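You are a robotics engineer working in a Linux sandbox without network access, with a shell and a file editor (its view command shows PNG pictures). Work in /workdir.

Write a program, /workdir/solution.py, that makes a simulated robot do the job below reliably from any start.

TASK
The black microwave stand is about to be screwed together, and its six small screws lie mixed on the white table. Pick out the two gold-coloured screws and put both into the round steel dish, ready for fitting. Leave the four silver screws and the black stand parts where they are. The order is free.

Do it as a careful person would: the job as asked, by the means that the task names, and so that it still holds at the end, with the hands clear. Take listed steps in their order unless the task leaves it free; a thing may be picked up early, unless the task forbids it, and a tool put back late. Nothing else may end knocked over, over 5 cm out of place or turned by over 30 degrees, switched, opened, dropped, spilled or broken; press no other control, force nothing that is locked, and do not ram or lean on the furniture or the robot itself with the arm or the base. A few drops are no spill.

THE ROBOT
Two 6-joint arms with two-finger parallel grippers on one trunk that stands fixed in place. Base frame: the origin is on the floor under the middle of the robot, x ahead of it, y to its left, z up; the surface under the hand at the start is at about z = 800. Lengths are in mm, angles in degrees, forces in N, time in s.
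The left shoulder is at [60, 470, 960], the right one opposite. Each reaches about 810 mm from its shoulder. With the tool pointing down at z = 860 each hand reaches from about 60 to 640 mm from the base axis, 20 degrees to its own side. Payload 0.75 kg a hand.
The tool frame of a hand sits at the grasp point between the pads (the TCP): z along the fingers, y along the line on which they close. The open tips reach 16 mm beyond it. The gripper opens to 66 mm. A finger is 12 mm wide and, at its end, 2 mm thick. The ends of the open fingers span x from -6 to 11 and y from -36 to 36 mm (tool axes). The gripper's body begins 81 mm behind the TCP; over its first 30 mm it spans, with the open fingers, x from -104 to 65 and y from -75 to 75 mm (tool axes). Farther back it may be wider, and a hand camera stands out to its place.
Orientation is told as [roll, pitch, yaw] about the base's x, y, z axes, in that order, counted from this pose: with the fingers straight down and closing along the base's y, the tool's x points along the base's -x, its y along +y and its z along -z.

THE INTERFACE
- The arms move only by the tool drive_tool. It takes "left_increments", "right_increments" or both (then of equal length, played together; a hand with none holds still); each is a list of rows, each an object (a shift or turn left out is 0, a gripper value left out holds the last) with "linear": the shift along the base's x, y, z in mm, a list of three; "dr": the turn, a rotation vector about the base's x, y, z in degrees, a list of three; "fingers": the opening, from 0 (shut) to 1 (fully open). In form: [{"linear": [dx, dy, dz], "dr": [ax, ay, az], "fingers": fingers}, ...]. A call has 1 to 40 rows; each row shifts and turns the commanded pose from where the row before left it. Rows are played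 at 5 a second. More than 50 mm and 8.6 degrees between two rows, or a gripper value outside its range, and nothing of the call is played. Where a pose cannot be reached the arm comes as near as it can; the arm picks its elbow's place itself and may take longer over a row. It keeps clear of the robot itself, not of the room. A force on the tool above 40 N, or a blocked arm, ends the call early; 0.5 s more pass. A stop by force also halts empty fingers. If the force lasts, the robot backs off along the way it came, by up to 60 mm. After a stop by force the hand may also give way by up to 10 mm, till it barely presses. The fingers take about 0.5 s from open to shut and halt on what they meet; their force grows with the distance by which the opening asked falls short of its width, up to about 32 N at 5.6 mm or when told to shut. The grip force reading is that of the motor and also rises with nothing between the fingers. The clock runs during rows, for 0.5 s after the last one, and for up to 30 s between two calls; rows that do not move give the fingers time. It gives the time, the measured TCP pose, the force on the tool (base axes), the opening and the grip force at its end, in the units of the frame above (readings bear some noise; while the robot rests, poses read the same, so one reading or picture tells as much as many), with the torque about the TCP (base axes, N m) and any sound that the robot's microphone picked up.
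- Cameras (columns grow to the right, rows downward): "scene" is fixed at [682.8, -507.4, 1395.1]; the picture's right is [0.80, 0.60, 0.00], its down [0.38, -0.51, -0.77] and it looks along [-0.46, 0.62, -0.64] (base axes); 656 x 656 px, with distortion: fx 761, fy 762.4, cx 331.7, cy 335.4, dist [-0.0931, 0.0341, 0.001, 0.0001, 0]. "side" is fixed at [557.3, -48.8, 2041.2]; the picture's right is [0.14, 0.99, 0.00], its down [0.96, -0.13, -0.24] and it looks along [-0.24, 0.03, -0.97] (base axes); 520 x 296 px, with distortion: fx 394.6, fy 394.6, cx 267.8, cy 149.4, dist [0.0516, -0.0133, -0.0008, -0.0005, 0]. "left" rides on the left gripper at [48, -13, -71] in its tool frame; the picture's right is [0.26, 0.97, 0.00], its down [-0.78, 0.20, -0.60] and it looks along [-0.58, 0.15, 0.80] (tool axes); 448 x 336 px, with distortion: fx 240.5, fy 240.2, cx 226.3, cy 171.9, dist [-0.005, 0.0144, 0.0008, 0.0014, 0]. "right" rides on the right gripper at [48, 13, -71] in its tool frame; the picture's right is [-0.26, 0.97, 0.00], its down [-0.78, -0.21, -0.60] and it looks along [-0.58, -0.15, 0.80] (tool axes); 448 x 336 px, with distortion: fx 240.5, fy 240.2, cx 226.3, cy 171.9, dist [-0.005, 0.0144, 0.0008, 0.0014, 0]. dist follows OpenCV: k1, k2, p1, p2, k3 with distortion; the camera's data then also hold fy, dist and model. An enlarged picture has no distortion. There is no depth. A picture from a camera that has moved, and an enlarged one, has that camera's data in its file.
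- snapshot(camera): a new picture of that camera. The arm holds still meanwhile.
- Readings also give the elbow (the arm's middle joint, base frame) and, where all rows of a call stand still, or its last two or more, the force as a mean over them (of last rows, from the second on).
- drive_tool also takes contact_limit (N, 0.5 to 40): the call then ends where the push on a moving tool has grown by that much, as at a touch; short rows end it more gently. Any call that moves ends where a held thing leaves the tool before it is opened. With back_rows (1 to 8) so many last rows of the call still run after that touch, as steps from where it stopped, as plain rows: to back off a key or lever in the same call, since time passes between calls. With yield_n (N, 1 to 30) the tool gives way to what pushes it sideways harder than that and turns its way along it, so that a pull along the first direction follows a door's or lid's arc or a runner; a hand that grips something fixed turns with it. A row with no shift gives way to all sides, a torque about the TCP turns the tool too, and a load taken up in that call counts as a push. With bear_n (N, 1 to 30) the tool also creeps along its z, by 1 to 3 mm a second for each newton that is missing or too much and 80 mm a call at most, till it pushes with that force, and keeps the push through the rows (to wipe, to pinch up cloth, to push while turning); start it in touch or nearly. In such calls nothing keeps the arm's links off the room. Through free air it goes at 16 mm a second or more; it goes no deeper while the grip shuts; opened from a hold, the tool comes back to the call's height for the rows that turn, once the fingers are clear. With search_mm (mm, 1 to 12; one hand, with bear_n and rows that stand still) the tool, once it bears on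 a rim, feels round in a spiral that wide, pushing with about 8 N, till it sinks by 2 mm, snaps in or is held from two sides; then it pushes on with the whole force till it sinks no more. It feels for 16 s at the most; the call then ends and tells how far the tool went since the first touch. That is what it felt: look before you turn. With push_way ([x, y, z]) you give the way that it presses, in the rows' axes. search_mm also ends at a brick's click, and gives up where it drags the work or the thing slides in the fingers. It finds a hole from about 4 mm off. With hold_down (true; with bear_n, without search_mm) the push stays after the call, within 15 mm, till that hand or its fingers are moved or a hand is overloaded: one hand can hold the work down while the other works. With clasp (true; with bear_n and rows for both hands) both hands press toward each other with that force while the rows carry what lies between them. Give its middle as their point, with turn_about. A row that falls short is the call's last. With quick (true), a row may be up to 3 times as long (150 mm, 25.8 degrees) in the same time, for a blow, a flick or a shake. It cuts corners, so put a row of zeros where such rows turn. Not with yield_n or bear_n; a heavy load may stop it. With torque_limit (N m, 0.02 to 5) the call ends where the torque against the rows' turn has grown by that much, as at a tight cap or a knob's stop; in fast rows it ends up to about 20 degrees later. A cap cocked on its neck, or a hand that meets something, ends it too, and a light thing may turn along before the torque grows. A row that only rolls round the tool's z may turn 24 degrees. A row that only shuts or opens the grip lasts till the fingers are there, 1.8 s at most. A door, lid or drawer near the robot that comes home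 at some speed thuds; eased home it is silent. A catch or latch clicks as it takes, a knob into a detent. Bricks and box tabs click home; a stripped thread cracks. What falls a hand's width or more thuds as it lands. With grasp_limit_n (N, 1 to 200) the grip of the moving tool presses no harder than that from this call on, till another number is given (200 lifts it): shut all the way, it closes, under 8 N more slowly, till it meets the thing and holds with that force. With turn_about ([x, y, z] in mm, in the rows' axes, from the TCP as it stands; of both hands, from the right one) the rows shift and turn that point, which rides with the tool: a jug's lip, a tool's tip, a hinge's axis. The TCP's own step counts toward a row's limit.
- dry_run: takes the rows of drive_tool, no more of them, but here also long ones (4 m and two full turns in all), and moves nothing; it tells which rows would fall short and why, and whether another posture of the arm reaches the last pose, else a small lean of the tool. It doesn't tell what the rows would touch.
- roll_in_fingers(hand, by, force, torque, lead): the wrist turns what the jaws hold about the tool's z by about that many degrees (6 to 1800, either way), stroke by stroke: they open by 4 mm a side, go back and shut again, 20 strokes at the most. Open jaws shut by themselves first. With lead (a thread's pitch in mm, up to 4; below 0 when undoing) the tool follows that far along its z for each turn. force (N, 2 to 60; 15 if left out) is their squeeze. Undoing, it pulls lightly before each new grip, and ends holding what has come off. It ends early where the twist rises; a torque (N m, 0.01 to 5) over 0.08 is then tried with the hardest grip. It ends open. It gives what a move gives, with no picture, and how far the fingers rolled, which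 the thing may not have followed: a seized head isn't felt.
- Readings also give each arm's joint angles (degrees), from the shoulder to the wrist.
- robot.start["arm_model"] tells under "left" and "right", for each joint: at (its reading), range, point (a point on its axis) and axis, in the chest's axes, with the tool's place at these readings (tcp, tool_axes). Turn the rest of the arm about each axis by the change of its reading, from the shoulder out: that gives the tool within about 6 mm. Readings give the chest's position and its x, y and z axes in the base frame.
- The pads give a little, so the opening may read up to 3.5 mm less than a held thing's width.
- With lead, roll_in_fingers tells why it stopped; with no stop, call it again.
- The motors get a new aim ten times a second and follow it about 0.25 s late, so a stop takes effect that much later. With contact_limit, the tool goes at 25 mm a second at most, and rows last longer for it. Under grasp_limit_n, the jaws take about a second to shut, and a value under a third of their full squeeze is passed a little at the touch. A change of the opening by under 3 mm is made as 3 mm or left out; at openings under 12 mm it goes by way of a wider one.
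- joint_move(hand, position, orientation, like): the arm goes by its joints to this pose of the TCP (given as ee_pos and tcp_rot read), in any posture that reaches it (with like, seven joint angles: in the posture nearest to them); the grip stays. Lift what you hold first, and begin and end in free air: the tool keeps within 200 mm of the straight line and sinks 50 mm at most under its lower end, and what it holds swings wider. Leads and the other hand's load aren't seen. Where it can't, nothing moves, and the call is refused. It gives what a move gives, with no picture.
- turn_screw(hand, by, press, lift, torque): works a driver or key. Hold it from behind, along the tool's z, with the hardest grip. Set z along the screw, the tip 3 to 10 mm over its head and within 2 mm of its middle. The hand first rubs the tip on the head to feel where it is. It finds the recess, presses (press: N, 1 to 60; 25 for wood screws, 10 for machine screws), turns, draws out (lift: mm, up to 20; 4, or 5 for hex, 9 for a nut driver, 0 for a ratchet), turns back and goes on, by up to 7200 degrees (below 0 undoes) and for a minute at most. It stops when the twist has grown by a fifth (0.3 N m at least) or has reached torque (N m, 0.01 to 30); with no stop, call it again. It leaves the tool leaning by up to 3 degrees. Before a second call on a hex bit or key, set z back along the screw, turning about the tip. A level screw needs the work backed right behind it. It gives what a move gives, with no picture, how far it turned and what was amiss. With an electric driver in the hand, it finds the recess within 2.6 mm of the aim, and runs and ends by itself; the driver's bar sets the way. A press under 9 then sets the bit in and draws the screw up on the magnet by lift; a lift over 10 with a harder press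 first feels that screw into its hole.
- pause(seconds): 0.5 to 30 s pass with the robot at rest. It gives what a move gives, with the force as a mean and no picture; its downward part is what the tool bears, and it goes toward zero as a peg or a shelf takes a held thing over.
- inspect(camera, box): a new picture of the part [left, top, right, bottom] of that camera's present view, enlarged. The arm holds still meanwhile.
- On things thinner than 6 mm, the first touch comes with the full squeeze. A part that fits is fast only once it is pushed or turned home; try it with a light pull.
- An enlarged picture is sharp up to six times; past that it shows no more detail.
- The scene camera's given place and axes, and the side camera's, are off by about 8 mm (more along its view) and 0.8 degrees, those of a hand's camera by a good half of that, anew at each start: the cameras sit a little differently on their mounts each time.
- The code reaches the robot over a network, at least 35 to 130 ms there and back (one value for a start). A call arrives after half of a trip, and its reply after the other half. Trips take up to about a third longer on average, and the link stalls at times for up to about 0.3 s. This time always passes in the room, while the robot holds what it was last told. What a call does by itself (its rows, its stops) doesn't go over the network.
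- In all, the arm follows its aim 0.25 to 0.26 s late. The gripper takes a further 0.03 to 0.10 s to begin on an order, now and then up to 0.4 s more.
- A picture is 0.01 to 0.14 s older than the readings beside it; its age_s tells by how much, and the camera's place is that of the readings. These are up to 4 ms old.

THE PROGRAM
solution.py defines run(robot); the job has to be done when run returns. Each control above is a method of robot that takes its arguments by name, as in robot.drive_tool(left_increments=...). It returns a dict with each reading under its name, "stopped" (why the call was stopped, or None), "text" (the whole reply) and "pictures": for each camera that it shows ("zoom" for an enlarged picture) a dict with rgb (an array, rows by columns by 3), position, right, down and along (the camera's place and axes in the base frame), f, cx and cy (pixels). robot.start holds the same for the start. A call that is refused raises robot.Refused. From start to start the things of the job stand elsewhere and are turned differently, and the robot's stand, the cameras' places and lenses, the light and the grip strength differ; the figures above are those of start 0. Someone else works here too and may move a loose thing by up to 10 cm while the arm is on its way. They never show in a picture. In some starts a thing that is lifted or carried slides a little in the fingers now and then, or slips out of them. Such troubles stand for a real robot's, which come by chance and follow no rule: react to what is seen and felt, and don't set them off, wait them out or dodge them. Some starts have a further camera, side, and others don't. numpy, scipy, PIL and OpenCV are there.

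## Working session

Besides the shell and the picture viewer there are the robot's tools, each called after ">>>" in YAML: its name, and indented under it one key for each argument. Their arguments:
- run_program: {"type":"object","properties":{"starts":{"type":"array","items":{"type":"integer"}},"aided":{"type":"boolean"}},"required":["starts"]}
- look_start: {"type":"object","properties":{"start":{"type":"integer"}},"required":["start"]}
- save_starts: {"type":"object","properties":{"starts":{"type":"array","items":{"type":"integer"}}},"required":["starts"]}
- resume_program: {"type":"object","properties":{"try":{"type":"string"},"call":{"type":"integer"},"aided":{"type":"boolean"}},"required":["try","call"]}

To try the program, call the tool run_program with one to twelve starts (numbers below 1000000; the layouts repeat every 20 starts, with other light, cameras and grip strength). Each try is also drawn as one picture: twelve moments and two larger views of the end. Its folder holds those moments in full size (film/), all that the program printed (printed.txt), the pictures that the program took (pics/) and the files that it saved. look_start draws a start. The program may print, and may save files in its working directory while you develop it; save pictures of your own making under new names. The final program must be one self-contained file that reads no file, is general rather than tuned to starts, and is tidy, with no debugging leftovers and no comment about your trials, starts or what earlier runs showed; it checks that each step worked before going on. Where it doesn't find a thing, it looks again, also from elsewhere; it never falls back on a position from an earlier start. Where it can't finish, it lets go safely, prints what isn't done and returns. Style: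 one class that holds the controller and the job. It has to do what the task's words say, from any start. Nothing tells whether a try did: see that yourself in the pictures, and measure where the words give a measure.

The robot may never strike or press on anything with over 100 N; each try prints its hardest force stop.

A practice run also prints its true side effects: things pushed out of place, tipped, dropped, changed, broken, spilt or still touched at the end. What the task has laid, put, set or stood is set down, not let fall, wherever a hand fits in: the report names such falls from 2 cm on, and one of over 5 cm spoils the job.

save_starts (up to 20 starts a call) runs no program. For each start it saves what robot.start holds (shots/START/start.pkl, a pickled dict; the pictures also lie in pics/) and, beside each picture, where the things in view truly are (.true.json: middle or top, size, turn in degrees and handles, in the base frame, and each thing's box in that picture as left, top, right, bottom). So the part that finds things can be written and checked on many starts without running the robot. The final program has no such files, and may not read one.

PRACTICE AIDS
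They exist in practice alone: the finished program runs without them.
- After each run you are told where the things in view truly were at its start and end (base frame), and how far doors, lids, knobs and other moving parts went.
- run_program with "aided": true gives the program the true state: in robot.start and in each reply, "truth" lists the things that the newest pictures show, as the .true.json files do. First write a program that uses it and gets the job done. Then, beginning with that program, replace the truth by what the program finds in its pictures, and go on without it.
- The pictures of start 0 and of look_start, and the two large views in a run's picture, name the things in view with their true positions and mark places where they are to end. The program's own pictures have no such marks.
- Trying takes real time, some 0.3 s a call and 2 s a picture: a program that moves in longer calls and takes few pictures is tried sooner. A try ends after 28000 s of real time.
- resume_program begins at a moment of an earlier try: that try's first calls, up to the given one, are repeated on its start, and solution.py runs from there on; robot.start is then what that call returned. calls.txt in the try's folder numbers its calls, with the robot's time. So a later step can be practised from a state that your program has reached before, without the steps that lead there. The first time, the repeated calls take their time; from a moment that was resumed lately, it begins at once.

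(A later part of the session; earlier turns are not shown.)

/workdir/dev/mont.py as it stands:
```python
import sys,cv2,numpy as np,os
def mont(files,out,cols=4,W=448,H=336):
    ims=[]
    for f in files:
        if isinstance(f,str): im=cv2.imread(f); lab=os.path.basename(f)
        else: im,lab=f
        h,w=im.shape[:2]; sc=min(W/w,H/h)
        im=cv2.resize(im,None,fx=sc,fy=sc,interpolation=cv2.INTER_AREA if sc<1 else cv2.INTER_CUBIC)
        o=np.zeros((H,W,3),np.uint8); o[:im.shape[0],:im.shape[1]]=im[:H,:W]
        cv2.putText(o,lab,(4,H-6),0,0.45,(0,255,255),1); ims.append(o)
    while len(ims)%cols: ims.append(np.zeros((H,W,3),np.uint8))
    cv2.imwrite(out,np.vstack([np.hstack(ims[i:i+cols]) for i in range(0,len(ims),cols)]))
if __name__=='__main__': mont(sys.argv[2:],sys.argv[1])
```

View /workdir/runs/014_start222/film.png

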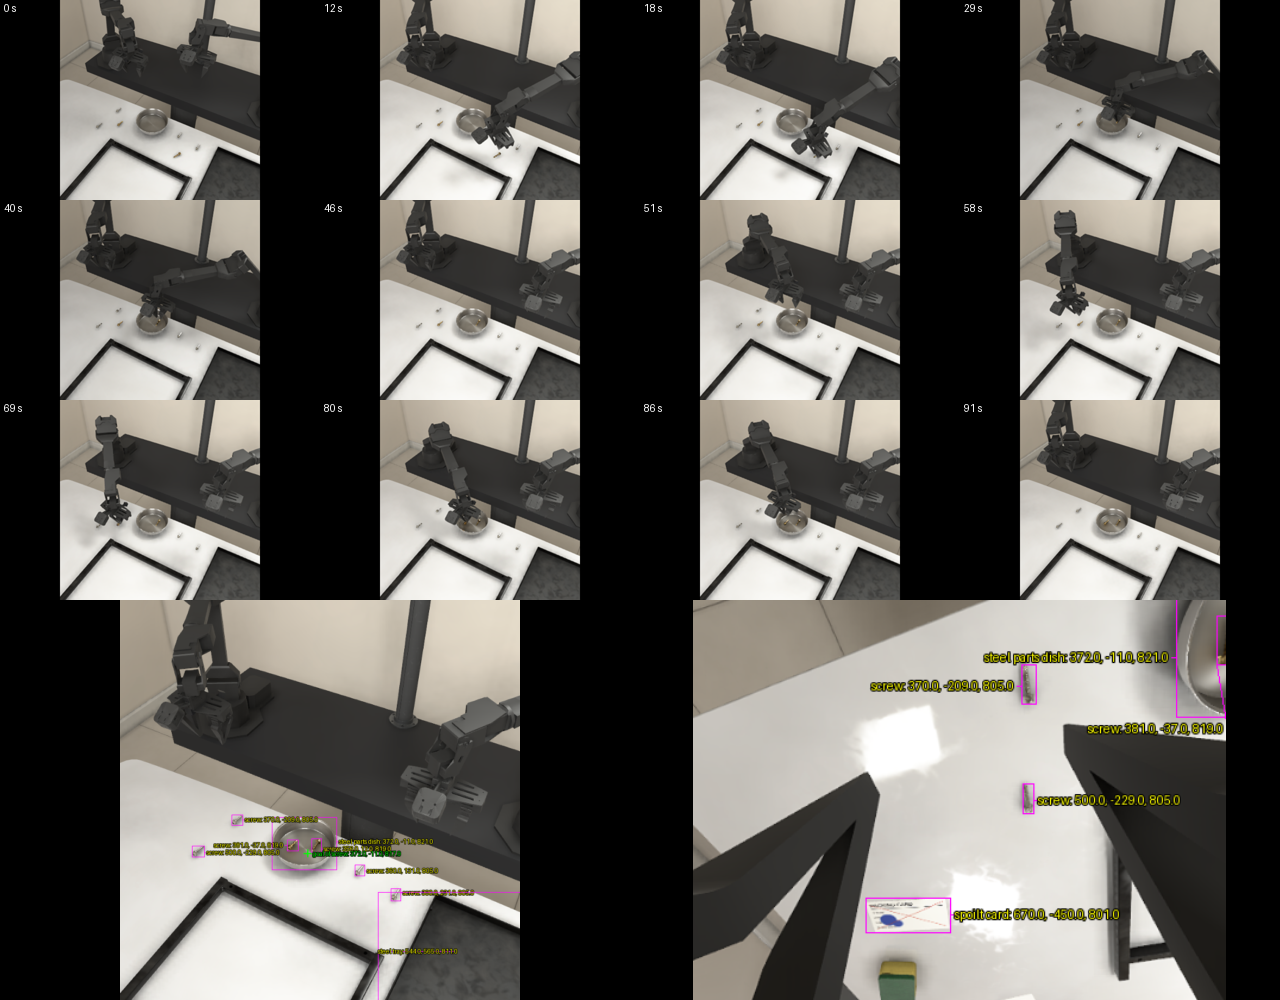

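>>> run_program:
  starts: [4024,51225,7346,90127,663348,12849,345670,880011,27712,500993,73454,919195]

```text
start 4024: the program ran to its end; ended at 82 s after 79 calls; force stops 0; side effects: none; picture: runs/015_start4024/film.png
truly, at the start (base frame, mm): screw middle [440.0, -150.0, 805.0], turned 90.0 degrees; steel parts dish middle [403.0, -44.0, 821.0], turned -7.0 degrees; screw middle [465.0, 169.0, 805.0], turned -116.0 degrees; screw middle [360.0, 130.0, 805.0], turned 90.0 degrees; screw middle [380.0, 230.0, 805.0], turned 90.0 degrees; screw middle [370.0, -210.0, 805.0], turned 90.0 degrees; screw middle [500.0, -230.0, 805.0], turned 90.0 degrees
truly, at the end (base frame, mm): screw middle [404.0, -70.0, 819.0], turned 89.0 degrees; steel parts dish middle [403.0, -44.0, 821.0], turned -6.0 degrees; screw middle [392.0, -23.0, 819.0], turned -85.0 degrees; screw middle [370.0, -210.0, 805.0], turned 90.0 degrees; screw middle [380.0, 230.0, 805.0], turned 90.0 degrees; screw middle [360.0, 130.0, 805.0], turned 90.0 degrees; screw middle [500.0, -230.0, 805.0], turned 90.0 degrees; steel tray middle [544.0, 565.0, 811.0], turned 90.0 degrees; spoilt card middle [670.0, -450.0, 801.0], its own corners [[694.0, -520.0, 800.0], [720.0, -396.0, 800.0], [646.0, -380.0, 800.0], [620.0, -504.0, 801.0]], 100% lying open

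start 51225: the program ran to its end; ended at 86 s after 85 calls; force stops 0; side effects: none; picture: runs/015_start51225/film.png
truly, at the start (base frame, mm): screw middle [440.0, -149.0, 805.0], turned 90.0 degrees; steel parts dish middle [398.0, -21.0, 821.0], turned -157.0 degrees; screw middle [465.0, 169.0, 805.0], turned -116.0 degrees; screw middle [360.0, 131.0, 805.0], turned 90.0 degrees; screw middle [380.0, 231.0, 805.0], turned 90.0 degrees; screw middle [370.0, -209.0, 805.0], turned 90.0 degrees; screw middle [500.0, -229.0, 805.0], turned 90.0 degrees
truly, at the end (base frame, mm): screw middle [395.0, -42.0, 819.0], turned 93.0 degrees; steel parts dish middle [398.0, -20.0, 821.0], turned -157.0 degrees; screw middle [400.0, 3.0, 819.0], turned 32.0 degrees; screw middle [380.0, 231.0, 805.0], turned 90.0 degrees; screw middle [370.0, -209.0, 805.0], turned 90.0 degrees; screw middle [360.0, 131.0, 805.0], turned 90.0 degrees; screw middle [500.0, -229.0, 805.0], turned 90.0 degrees; steel tray middle [544.0, 565.0, 811.0], turned 90.0 degrees; spoilt card middle [670.0, -450.0, 801.0], its own corners [[694.0, -520.0, 800.0], [721.0, -396.0, 800.0], [646.0, -380.0, 800.0], [620.0, -504.0, 801.0]], 100% lying open

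start 7346: the program ran to its end; ended at 86 s after 84 calls; force stops 0; side effects: none; picture: runs/015_start7346/film.png
truly, at the start (base frame, mm): screw middle [440.0, -200.0, 805.0], turned 90.0 degrees; steel parts dish middle [424.0, -76.0, 821.0], turned -155.0 degrees; screw middle [465.0, 119.0, 805.0], turned -116.0 degrees; screw middle [370.0, -260.0, 805.0], turned 90.0 degrees; screw middle [360.0, 80.0, 805.0], turned 90.0 degrees; screw middle [380.0, 180.0, 805.0], turned 90.0 degrees; screw middle [500.0, -280.0, 805.0], turned 90.0 degrees
truly, at the end (base frame, mm): screw middle [420.0, -92.0, 819.0], turned 92.0 degrees; steel parts dish middle [424.0, -75.0, 821.0], turned -155.0 degrees; screw middle [422.0, -55.0, 819.0], turned -92.0 degrees; screw middle [370.0, -260.0, 805.0], turned 90.0 degrees; screw middle [380.0, 180.0, 805.0], turned 90.0 degrees; screw middle [500.0, -280.0, 805.0], turned 90.0 degrees; screw middle [360.0, 80.0, 805.0], turned 90.0 degrees; steel tray middle [544.0, 515.0, 811.0], turned 90.0 degrees

start 90127: the program ran to its end; ended at 88 s after 82 calls; force stops 0; side effects: none; picture: runs/015_start90127/film.png
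truly, at the start (base frame, mm): screw middle [440.0, -200.0, 805.0], turned 90.0 degrees; steel parts dish middle [369.0, -59.0, 821.0], turned -76.0 degrees; screw middle [465.0, 119.0, 805.0], turned -116.0 degrees; screw middle [360.0, 80.0, 805.0], turned 90.0 degrees; screw middle [370.0, -260.0, 805.0], turned 90.0 degrees; screw middle [380.0, 180.0, 805.0], turned 90.0 degrees; screw middle [500.0, -280.0, 805.0], turned 90.0 degrees
truly, at the end (base frame, mm): screw middle [371.0, -73.0, 819.0], turned 101.0 degrees; steel parts dish middle [369.0, -56.0, 821.0], turned -76.0 degrees; screw middle [356.0, -37.0, 819.0], turned -92.0 degrees; screw middle [370.0, -260.0, 805.0], turned 90.0 degrees; screw middle [380.0, 180.0, 805.0], turned 90.0 degrees; screw middle [500.0, -280.0, 805.0], turned 90.0 degrees; screw middle [360.0, 80.0, 805.0], turned 90.0 degrees; steel tray middle [544.0, 515.0, 811.0], turned 90.0 degrees; spoilt card middle [670.0, -500.0, 801.0], its own corners [[694.0, -570.0, 800.0], [720.0, -446.0, 800.0], [646.0, -430.0, 800.0], [620.0, -554.0, 801.0]], 100% lying open

start 663348: the program ran to its end; ended at 79 s after 81 calls; force stops 0; side effects: none; picture: runs/015_start663348/film.png
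truly, at the start (base frame, mm): screw middle [440.0, -150.0, 805.0], turned 90.0 degrees; steel parts dish middle [385.0, -31.0, 821.0], turned -68.0 degrees; screw middle [465.0, 169.0, 805.0], turned -116.0 degrees; screw middle [360.0, 130.0, 805.0], turned 90.0 degrees; screw middle [380.0, 230.0, 805.0], turned 90.0 degrees; screw middle [370.0, -210.0, 805.0], turned 90.0 degrees; screw middle [500.0, -230.0, 805.0], turned 90.0 degrees; leg frame middle [740.0, 74.0, 809.0], turned 90.0 degrees
truly, at the end (base frame, mm): screw middle [382.0, -55.0, 819.0], turned 93.0 degrees; steel parts dish middle [384.0, -30.0, 821.0], turned -68.0 degrees; screw middle [368.0, -8.0, 819.0], turned -87.0 degrees; screw middle [370.0, -210.0, 805.0], turned 90.0 degrees; screw middle [380.0, 230.0, 805.0], turned 90.0 degrees; screw middle [360.0, 130.0, 805.0], turned 90.0 degrees; screw middle [500.0, -230.0, 805.0], turned 90.0 degrees; steel tray middle [544.0, 565.0, 811.0], turned 90.0 degrees; spoilt card middle [670.0, -450.0, 801.0], its own corners [[694.0, -520.0, 800.0], [720.0, -396.0, 800.0], [646.0, -380.0, 800.0], [620.0, -504.0, 801.0]], 100% lying open

start 12849: the program ran to its end; ended at 80 s after 81 calls; force stops 0; side effects: none; picture: runs/015_start12849/film.png
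truly, at the start (base frame, mm): screw middle [440.0, -200.0, 805.0], turned 90.0 degrees; steel parts dish middle [415.0, -85.0, 821.0], turned 174.0 degrees; screw middle [465.0, 119.0, 805.0], turned -116.0 degrees; screw middle [360.0, 80.0, 805.0], turned 90.0 degrees; screw middle [370.0, -260.0, 805.0], turned 90.0 degrees; screw middle [380.0, 180.0, 805.0], turned 90.0 degrees; screw middle [500.0, -280.0, 805.0], turned 90.0 degrees; leg frame middle [740.0, 24.0, 809.0], turned 90.0 degrees
truly, at the end (base frame, mm): screw middle [397.0, -98.0, 819.0], turned 94.0 degrees; steel parts dish middle [415.0, -85.0, 821.0], turned 174.0 degrees; screw middle [412.0, -63.0, 819.0], turned 56.0 degrees; screw middle [370.0, -260.0, 805.0], turned 90.0 degrees; screw middle [380.0, 180.0, 805.0], turned 90.0 degrees; screw middle [500.0, -280.0, 805.0], turned 90.0 degrees; screw middle [360.0, 80.0, 805.0], turned 90.0 degrees; steel tray middle [544.0, 515.0, 811.0], turned 90.0 degrees

start 345670: the program ran to its end; ended at 86 s after 84 calls; force stops 0; side effects: none; picture: runs/015_start345670/film.png
truly, at the start (base frame, mm): screw middle [440.0, -100.0, 805.0], turned 90.0 degrees; steel parts dish middle [410.0, 40.0, 821.0], turned 115.0 degrees; screw middle [465.0, 219.0, 805.0], turned -116.0 degrees; screw middle [370.0, -160.0, 805.0], turned 90.0 degrees; screw middle [500.0, -180.0, 805.0], turned 90.0 degrees; screw middle [380.0, 280.0, 805.0], turned 90.0 degrees; screw middle [360.0, 180.0, 805.0], turned 90.0 degrees
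truly, at the end (base frame, mm): screw middle [402.0, 19.0, 819.0], turned -179.0 degrees; steel parts dish middle [410.0, 41.0, 821.0], turned 115.0 degrees; screw middle [407.0, 65.0, 819.0], turned -83.0 degrees; screw middle [380.0, 280.0, 805.0], turned 90.0 degrees; screw middle [360.0, 180.0, 805.0], turned 90.0 degrees; screw middle [370.0, -160.0, 805.0], turned 90.0 degrees; screw middle [500.0, -180.0, 805.0], turned 90.0 degrees; spoilt card middle [670.0, -400.0, 801.0], its own corners [[694.0, -470.0, 800.0], [720.0, -346.0, 800.0], [646.0, -330.0, 800.0], [620.0, -454.0, 801.0]], 100% lying open

start 880011: the program ran to its end; ended at 84 s after 86 calls; force stops 0; side effects: none; picture: runs/015_start880011/film.png
truly, at the start (base frame, mm): screw middle [490.0, -100.0, 805.0], turned 90.0 degrees; steel parts dish middle [429.0, 33.0, 821.0], turned -158.0 degrees; screw middle [515.0, 219.0, 805.0], turned -116.0 degrees; screw middle [420.0, -160.0, 805.0], turned 90.0 degrees; screw middle [410.0, 180.0, 805.0], turned 90.0 degrees; screw middle [430.0, 280.0, 805.0], turned 90.0 degrees; screw middle [550.0, -180.0, 805.0], turned 90.0 degrees
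truly, at the end (base frame, mm): screw middle [423.0, 11.0, 819.0], turned 91.0 degrees; steel parts dish middle [429.0, 30.0, 821.0], turned -157.0 degrees; screw middle [418.0, 50.0, 819.0], turned -92.0 degrees; screw middle [430.0, 280.0, 805.0], turned 90.0 degrees; screw middle [410.0, 180.0, 805.0], turned 90.0 degrees; screw middle [420.0, -160.0, 805.0], turned 90.0 degrees; screw middle [550.0, -180.0, 805.0], turned 90.0 degrees

start 27712: the program ran to its end; ended at 84 s after 82 calls; force stops 0; side effects: none; picture: runs/015_start27712/film.png
truly, at the start (base frame, mm): screw middle [440.0, -150.0, 805.0], turned 90.0 degrees; steel parts dish middle [433.0, -18.0, 821.0], turned -93.0 degrees; screw middle [465.0, 169.0, 805.0], turned -116.0 degrees; screw middle [360.0, 130.0, 805.0], turned 90.0 degrees; screw middle [370.0, -210.0, 805.0], turned 90.0 degrees; screw middle [380.0, 230.0, 805.0], turned 90.0 degrees; screw middle [500.0, -230.0, 805.0], turned 90.0 degrees
truly, at the end (base frame, mm): screw middle [419.0, -33.0, 819.0], turned 95.0 degrees; steel parts dish middle [432.0, -19.0, 821.0], turned -92.0 degrees; screw middle [438.0, 7.0, 819.0], turned -85.0 degrees; screw middle [380.0, 230.0, 805.0], turned 90.0 degrees; screw middle [370.0, -210.0, 805.0], turned 90.0 degrees; screw middle [360.0, 130.0, 805.0], turned 90.0 degrees; screw middle [500.0, -230.0, 805.0], turned 90.0 degrees; steel tray middle [544.0, 565.0, 811.0], turned 90.0 degrees; spoilt card middle [670.0, -450.0, 801.0], its own corners [[694.0, -520.0, 800.0], [720.0, -396.0, 800.0], [646.0, -380.0, 800.0], [620.0, -504.0, 801.0]], 100% lying open

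start 500993: the program ran to its end; ended at 91 s after 87 calls; force stops 0; side effects: none; picture: runs/015_start500993/film.png
truly, at the start (base frame, mm): screw middle [440.0, -150.0, 805.0], turned 90.0 degrees; steel parts dish middle [378.0, 15.0, 821.0], turned 17.0 degrees; screw middle [465.0, 169.0, 805.0], turned -116.0 degrees; screw middle [360.0, 130.0, 805.0], turned 90.0 degrees; screw middle [370.0, -210.0, 805.0], turned 90.0 degrees; screw middle [380.0, 230.0, 805.0], turned 90.0 degrees; screw middle [500.0, -230.0, 805.0], turned 90.0 degrees
truly, at the end (base frame, mm): screw middle [375.0, -7.0, 819.0], turned 92.0 degrees; steel parts dish middle [378.0, 12.0, 821.0], turned 17.0 degrees; screw middle [371.0, 32.0, 819.0], turned -88.0 degrees; screw middle [380.0, 230.0, 805.0], turned 90.0 degrees; screw middle [370.0, -210.0, 805.0], turned 90.0 degrees; screw middle [360.0, 130.0, 805.0], turned 90.0 degrees; screw middle [500.0, -230.0, 805.0], turned 90.0 degrees; steel tray middle [544.0, 565.0, 811.0], turned 90.0 degrees; spoilt card middle [670.0, -450.0, 801.0], its own corners [[694.0, -520.0, 800.0], [720.0, -396.0, 800.0], [646.0, -380.0, 800.0], [620.0, -504.0, 801.0]], 100% lying open

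start 73454: the program ran to its end; ended at 81 s after 83 calls; force stops 0; side effects: none; picture: runs/015_start73454/film.png
truly, at the start (base frame, mm): screw middle [440.0, -150.0, 805.0], turned 90.0 degrees; steel parts dish middle [361.0, 6.0, 821.0], turned -103.0 degrees; screw middle [465.0, 169.0, 805.0], turned -116.0 degrees; screw middle [370.0, -210.0, 805.0], turned 90.0 degrees; screw middle [500.0, -230.0, 805.0], turned 90.0 degrees; screw middle [360.0, 130.0, 805.0], turned 90.0 degrees; screw middle [380.0, 230.0, 805.0], turned 90.0 degrees
truly, at the end (base frame, mm): screw middle [357.0, -10.0, 819.0], turned 95.0 degrees; steel parts dish middle [361.0, 6.0, 821.0], turned -103.0 degrees; screw middle [365.0, 33.0, 819.0], turned -84.0 degrees; screw middle [380.0, 230.0, 805.0], turned 90.0 degrees; screw middle [370.0, -210.0, 805.0], turned 90.0 degrees; screw middle [360.0, 130.0, 805.0], turned 90.0 degrees; screw middle [500.0, -230.0, 805.0], turned 90.0 degrees; steel tray middle [544.0, 565.0, 811.0], turned 90.0 degrees; spoilt card middle [670.0, -450.0, 801.0], its own corners [[694.0, -520.0, 800.0], [720.0, -396.0, 800.0], [646.0, -380.0, 800.0], [620.0, -504.0, 801.0]], 100% lying open

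start 919195: the program ran to its end; ended at 80 s after 80 calls; force stops 0; side effects: none; picture: runs/015_start919195/film.png
truly, at the start (base frame, mm): screw middle [440.0, -99.0, 805.0], turned 90.0 degrees; steel parts dish middle [364.0, 46.0, 821.0], turned 16.0 degrees; screw middle [465.0, 219.0, 805.0], turned -116.0 degrees; screw middle [379.0, 281.0, 805.0], turned 90.0 degrees; screw middle [360.0, 181.0, 805.0], turned 90.0 degrees; screw middle [370.0, -159.0, 805.0], turned 90.0 degrees; screw middle [500.0, -179.0, 805.0], turned 90.0 degrees
truly, at the end (base frame, mm): screw middle [353.0, 23.0, 819.0], turned 100.0 degrees; steel parts dish middle [364.0, 42.0, 821.0], turned 17.0 degrees; screw middle [361.0, 68.0, 819.0], turned -84.0 degrees; screw middle [379.0, 281.0, 805.0], turned 90.0 degrees; screw middle [360.0, 181.0, 805.0], turned 90.0 degrees; screw middle [370.0, -159.0, 805.0], turned 90.0 degrees; screw middle [500.0, -179.0, 805.0], turned 90.0 degrees; spoilt card middle [670.0, -400.0, 801.0], its own corners [[694.0, -470.0, 800.0], [720.0, -346.0, 800.0], [646.0, -330.0, 800.0], [620.0, -454.0, 801.0]], 100% lying open
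```

```bash
cd /workdir; echo "printed:"; cat runs/014_*/printed.txt runs/015_*/printed.txt | sort | uniq -c; cmp solution.py runs/015_start4024/solution.py && echo same-file; head -c 600 runs/015_start51225/calls.txt; echo; grep -il "stop\|slip\|thud\|left the" runs/01[45]_*/calls.txt | wc -l; for d in runs/01[45]_*; do echo -n "$(basename $d | cut -c10-):$(ls $d/pics/*.png | wc -l) "; done; echo; ls runs/015_start51225/pics/*.png | xargs -n1 basename | tr '\n' ' '
python3 - <<'E'
import sys,glob,cv2,os
sys.path.insert(0,'/workdir/dev')
from mont import mont
f=[]
for s,h in (('51225','left'),('12849','left'),('345670','right')):
    ps=sorted(glob.glob(f'/workdir/runs/015_start{s}/pics/*.png'))
    names=[os.path.basename(p) for p in ps]
    # longest run of pictures from this hand
    best=[];cur=[]
    for p in ps:
        cur=cur+[p] if h in os.path.basename(p) else []
        if len(cur)>len(best): best=cur
    f+=[(cv2.imread(p),f"{s} {os.path.basename(p)[:-4]}") for p in best[-4:]]
mont(f,'/workdir/dev/a.png',4,400,300)
E
```

```text
printed:
same-file
1 3.0 s drive_tool
2 5.6 s drive_tool
3 5.7 s snapshot
4 8.0 s drive_tool
5 8.1 s snapshot
6 10.5 s drive_tool
7 10.6 s snapshot
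8 12.6 s drive_tool
9 12.6 s snapshot
10 13.6 s drive_tool
11 14.4 s drive_tool
12 15.2 s drive_tool
13 16.0 s drive_tool
14 16.8 s drive_tool
15 16.8 s snapshot
16 17.8 s drive_tool
17 19.4 s drive_tool
18 20.4 s drive_tool
19 21.9 s drive_tool
20 22.0 s snapshot
21 24.6 s drive_tool
22 24.7 s snapshot
23 26.4 s drive_tool
24 27.1 s drive_tool
25 27.9 s drive_tool
26 28.7 s drive_tool
27 29.5 s drive_tool
28 30.3 s drive_tool
29 31.0 s drive_tool
30 31.8 s drive_too
0
212:29 213:29 214:28 215:29 216:29 217:28 218:28 219:28 220:28 221:28 222:31 223:28 12849:29 27712:28 345670:28 4024:29 500993:30 51225:29 663348:28 73454:28 7346:28 880011:29 90127:28 919195:28 
000_left.png 000_right.png 000_scene.png 000_side.png 004_right.png 006_right.png 008_right.png 011_right.png 017_right.png 023_right.png 026_right.png 042_right.png 044_scene.png 045_side.png 046_left.png 047_right.png 049_left.png 052_left.png 054_left.png 056_left.png 059_left.png 065_left.png 071_left.png 074_left.png 092_left.png 095_scene.png 096_side.png 097_left.png 098_right.png 
```

View /workdir/dev/a.png

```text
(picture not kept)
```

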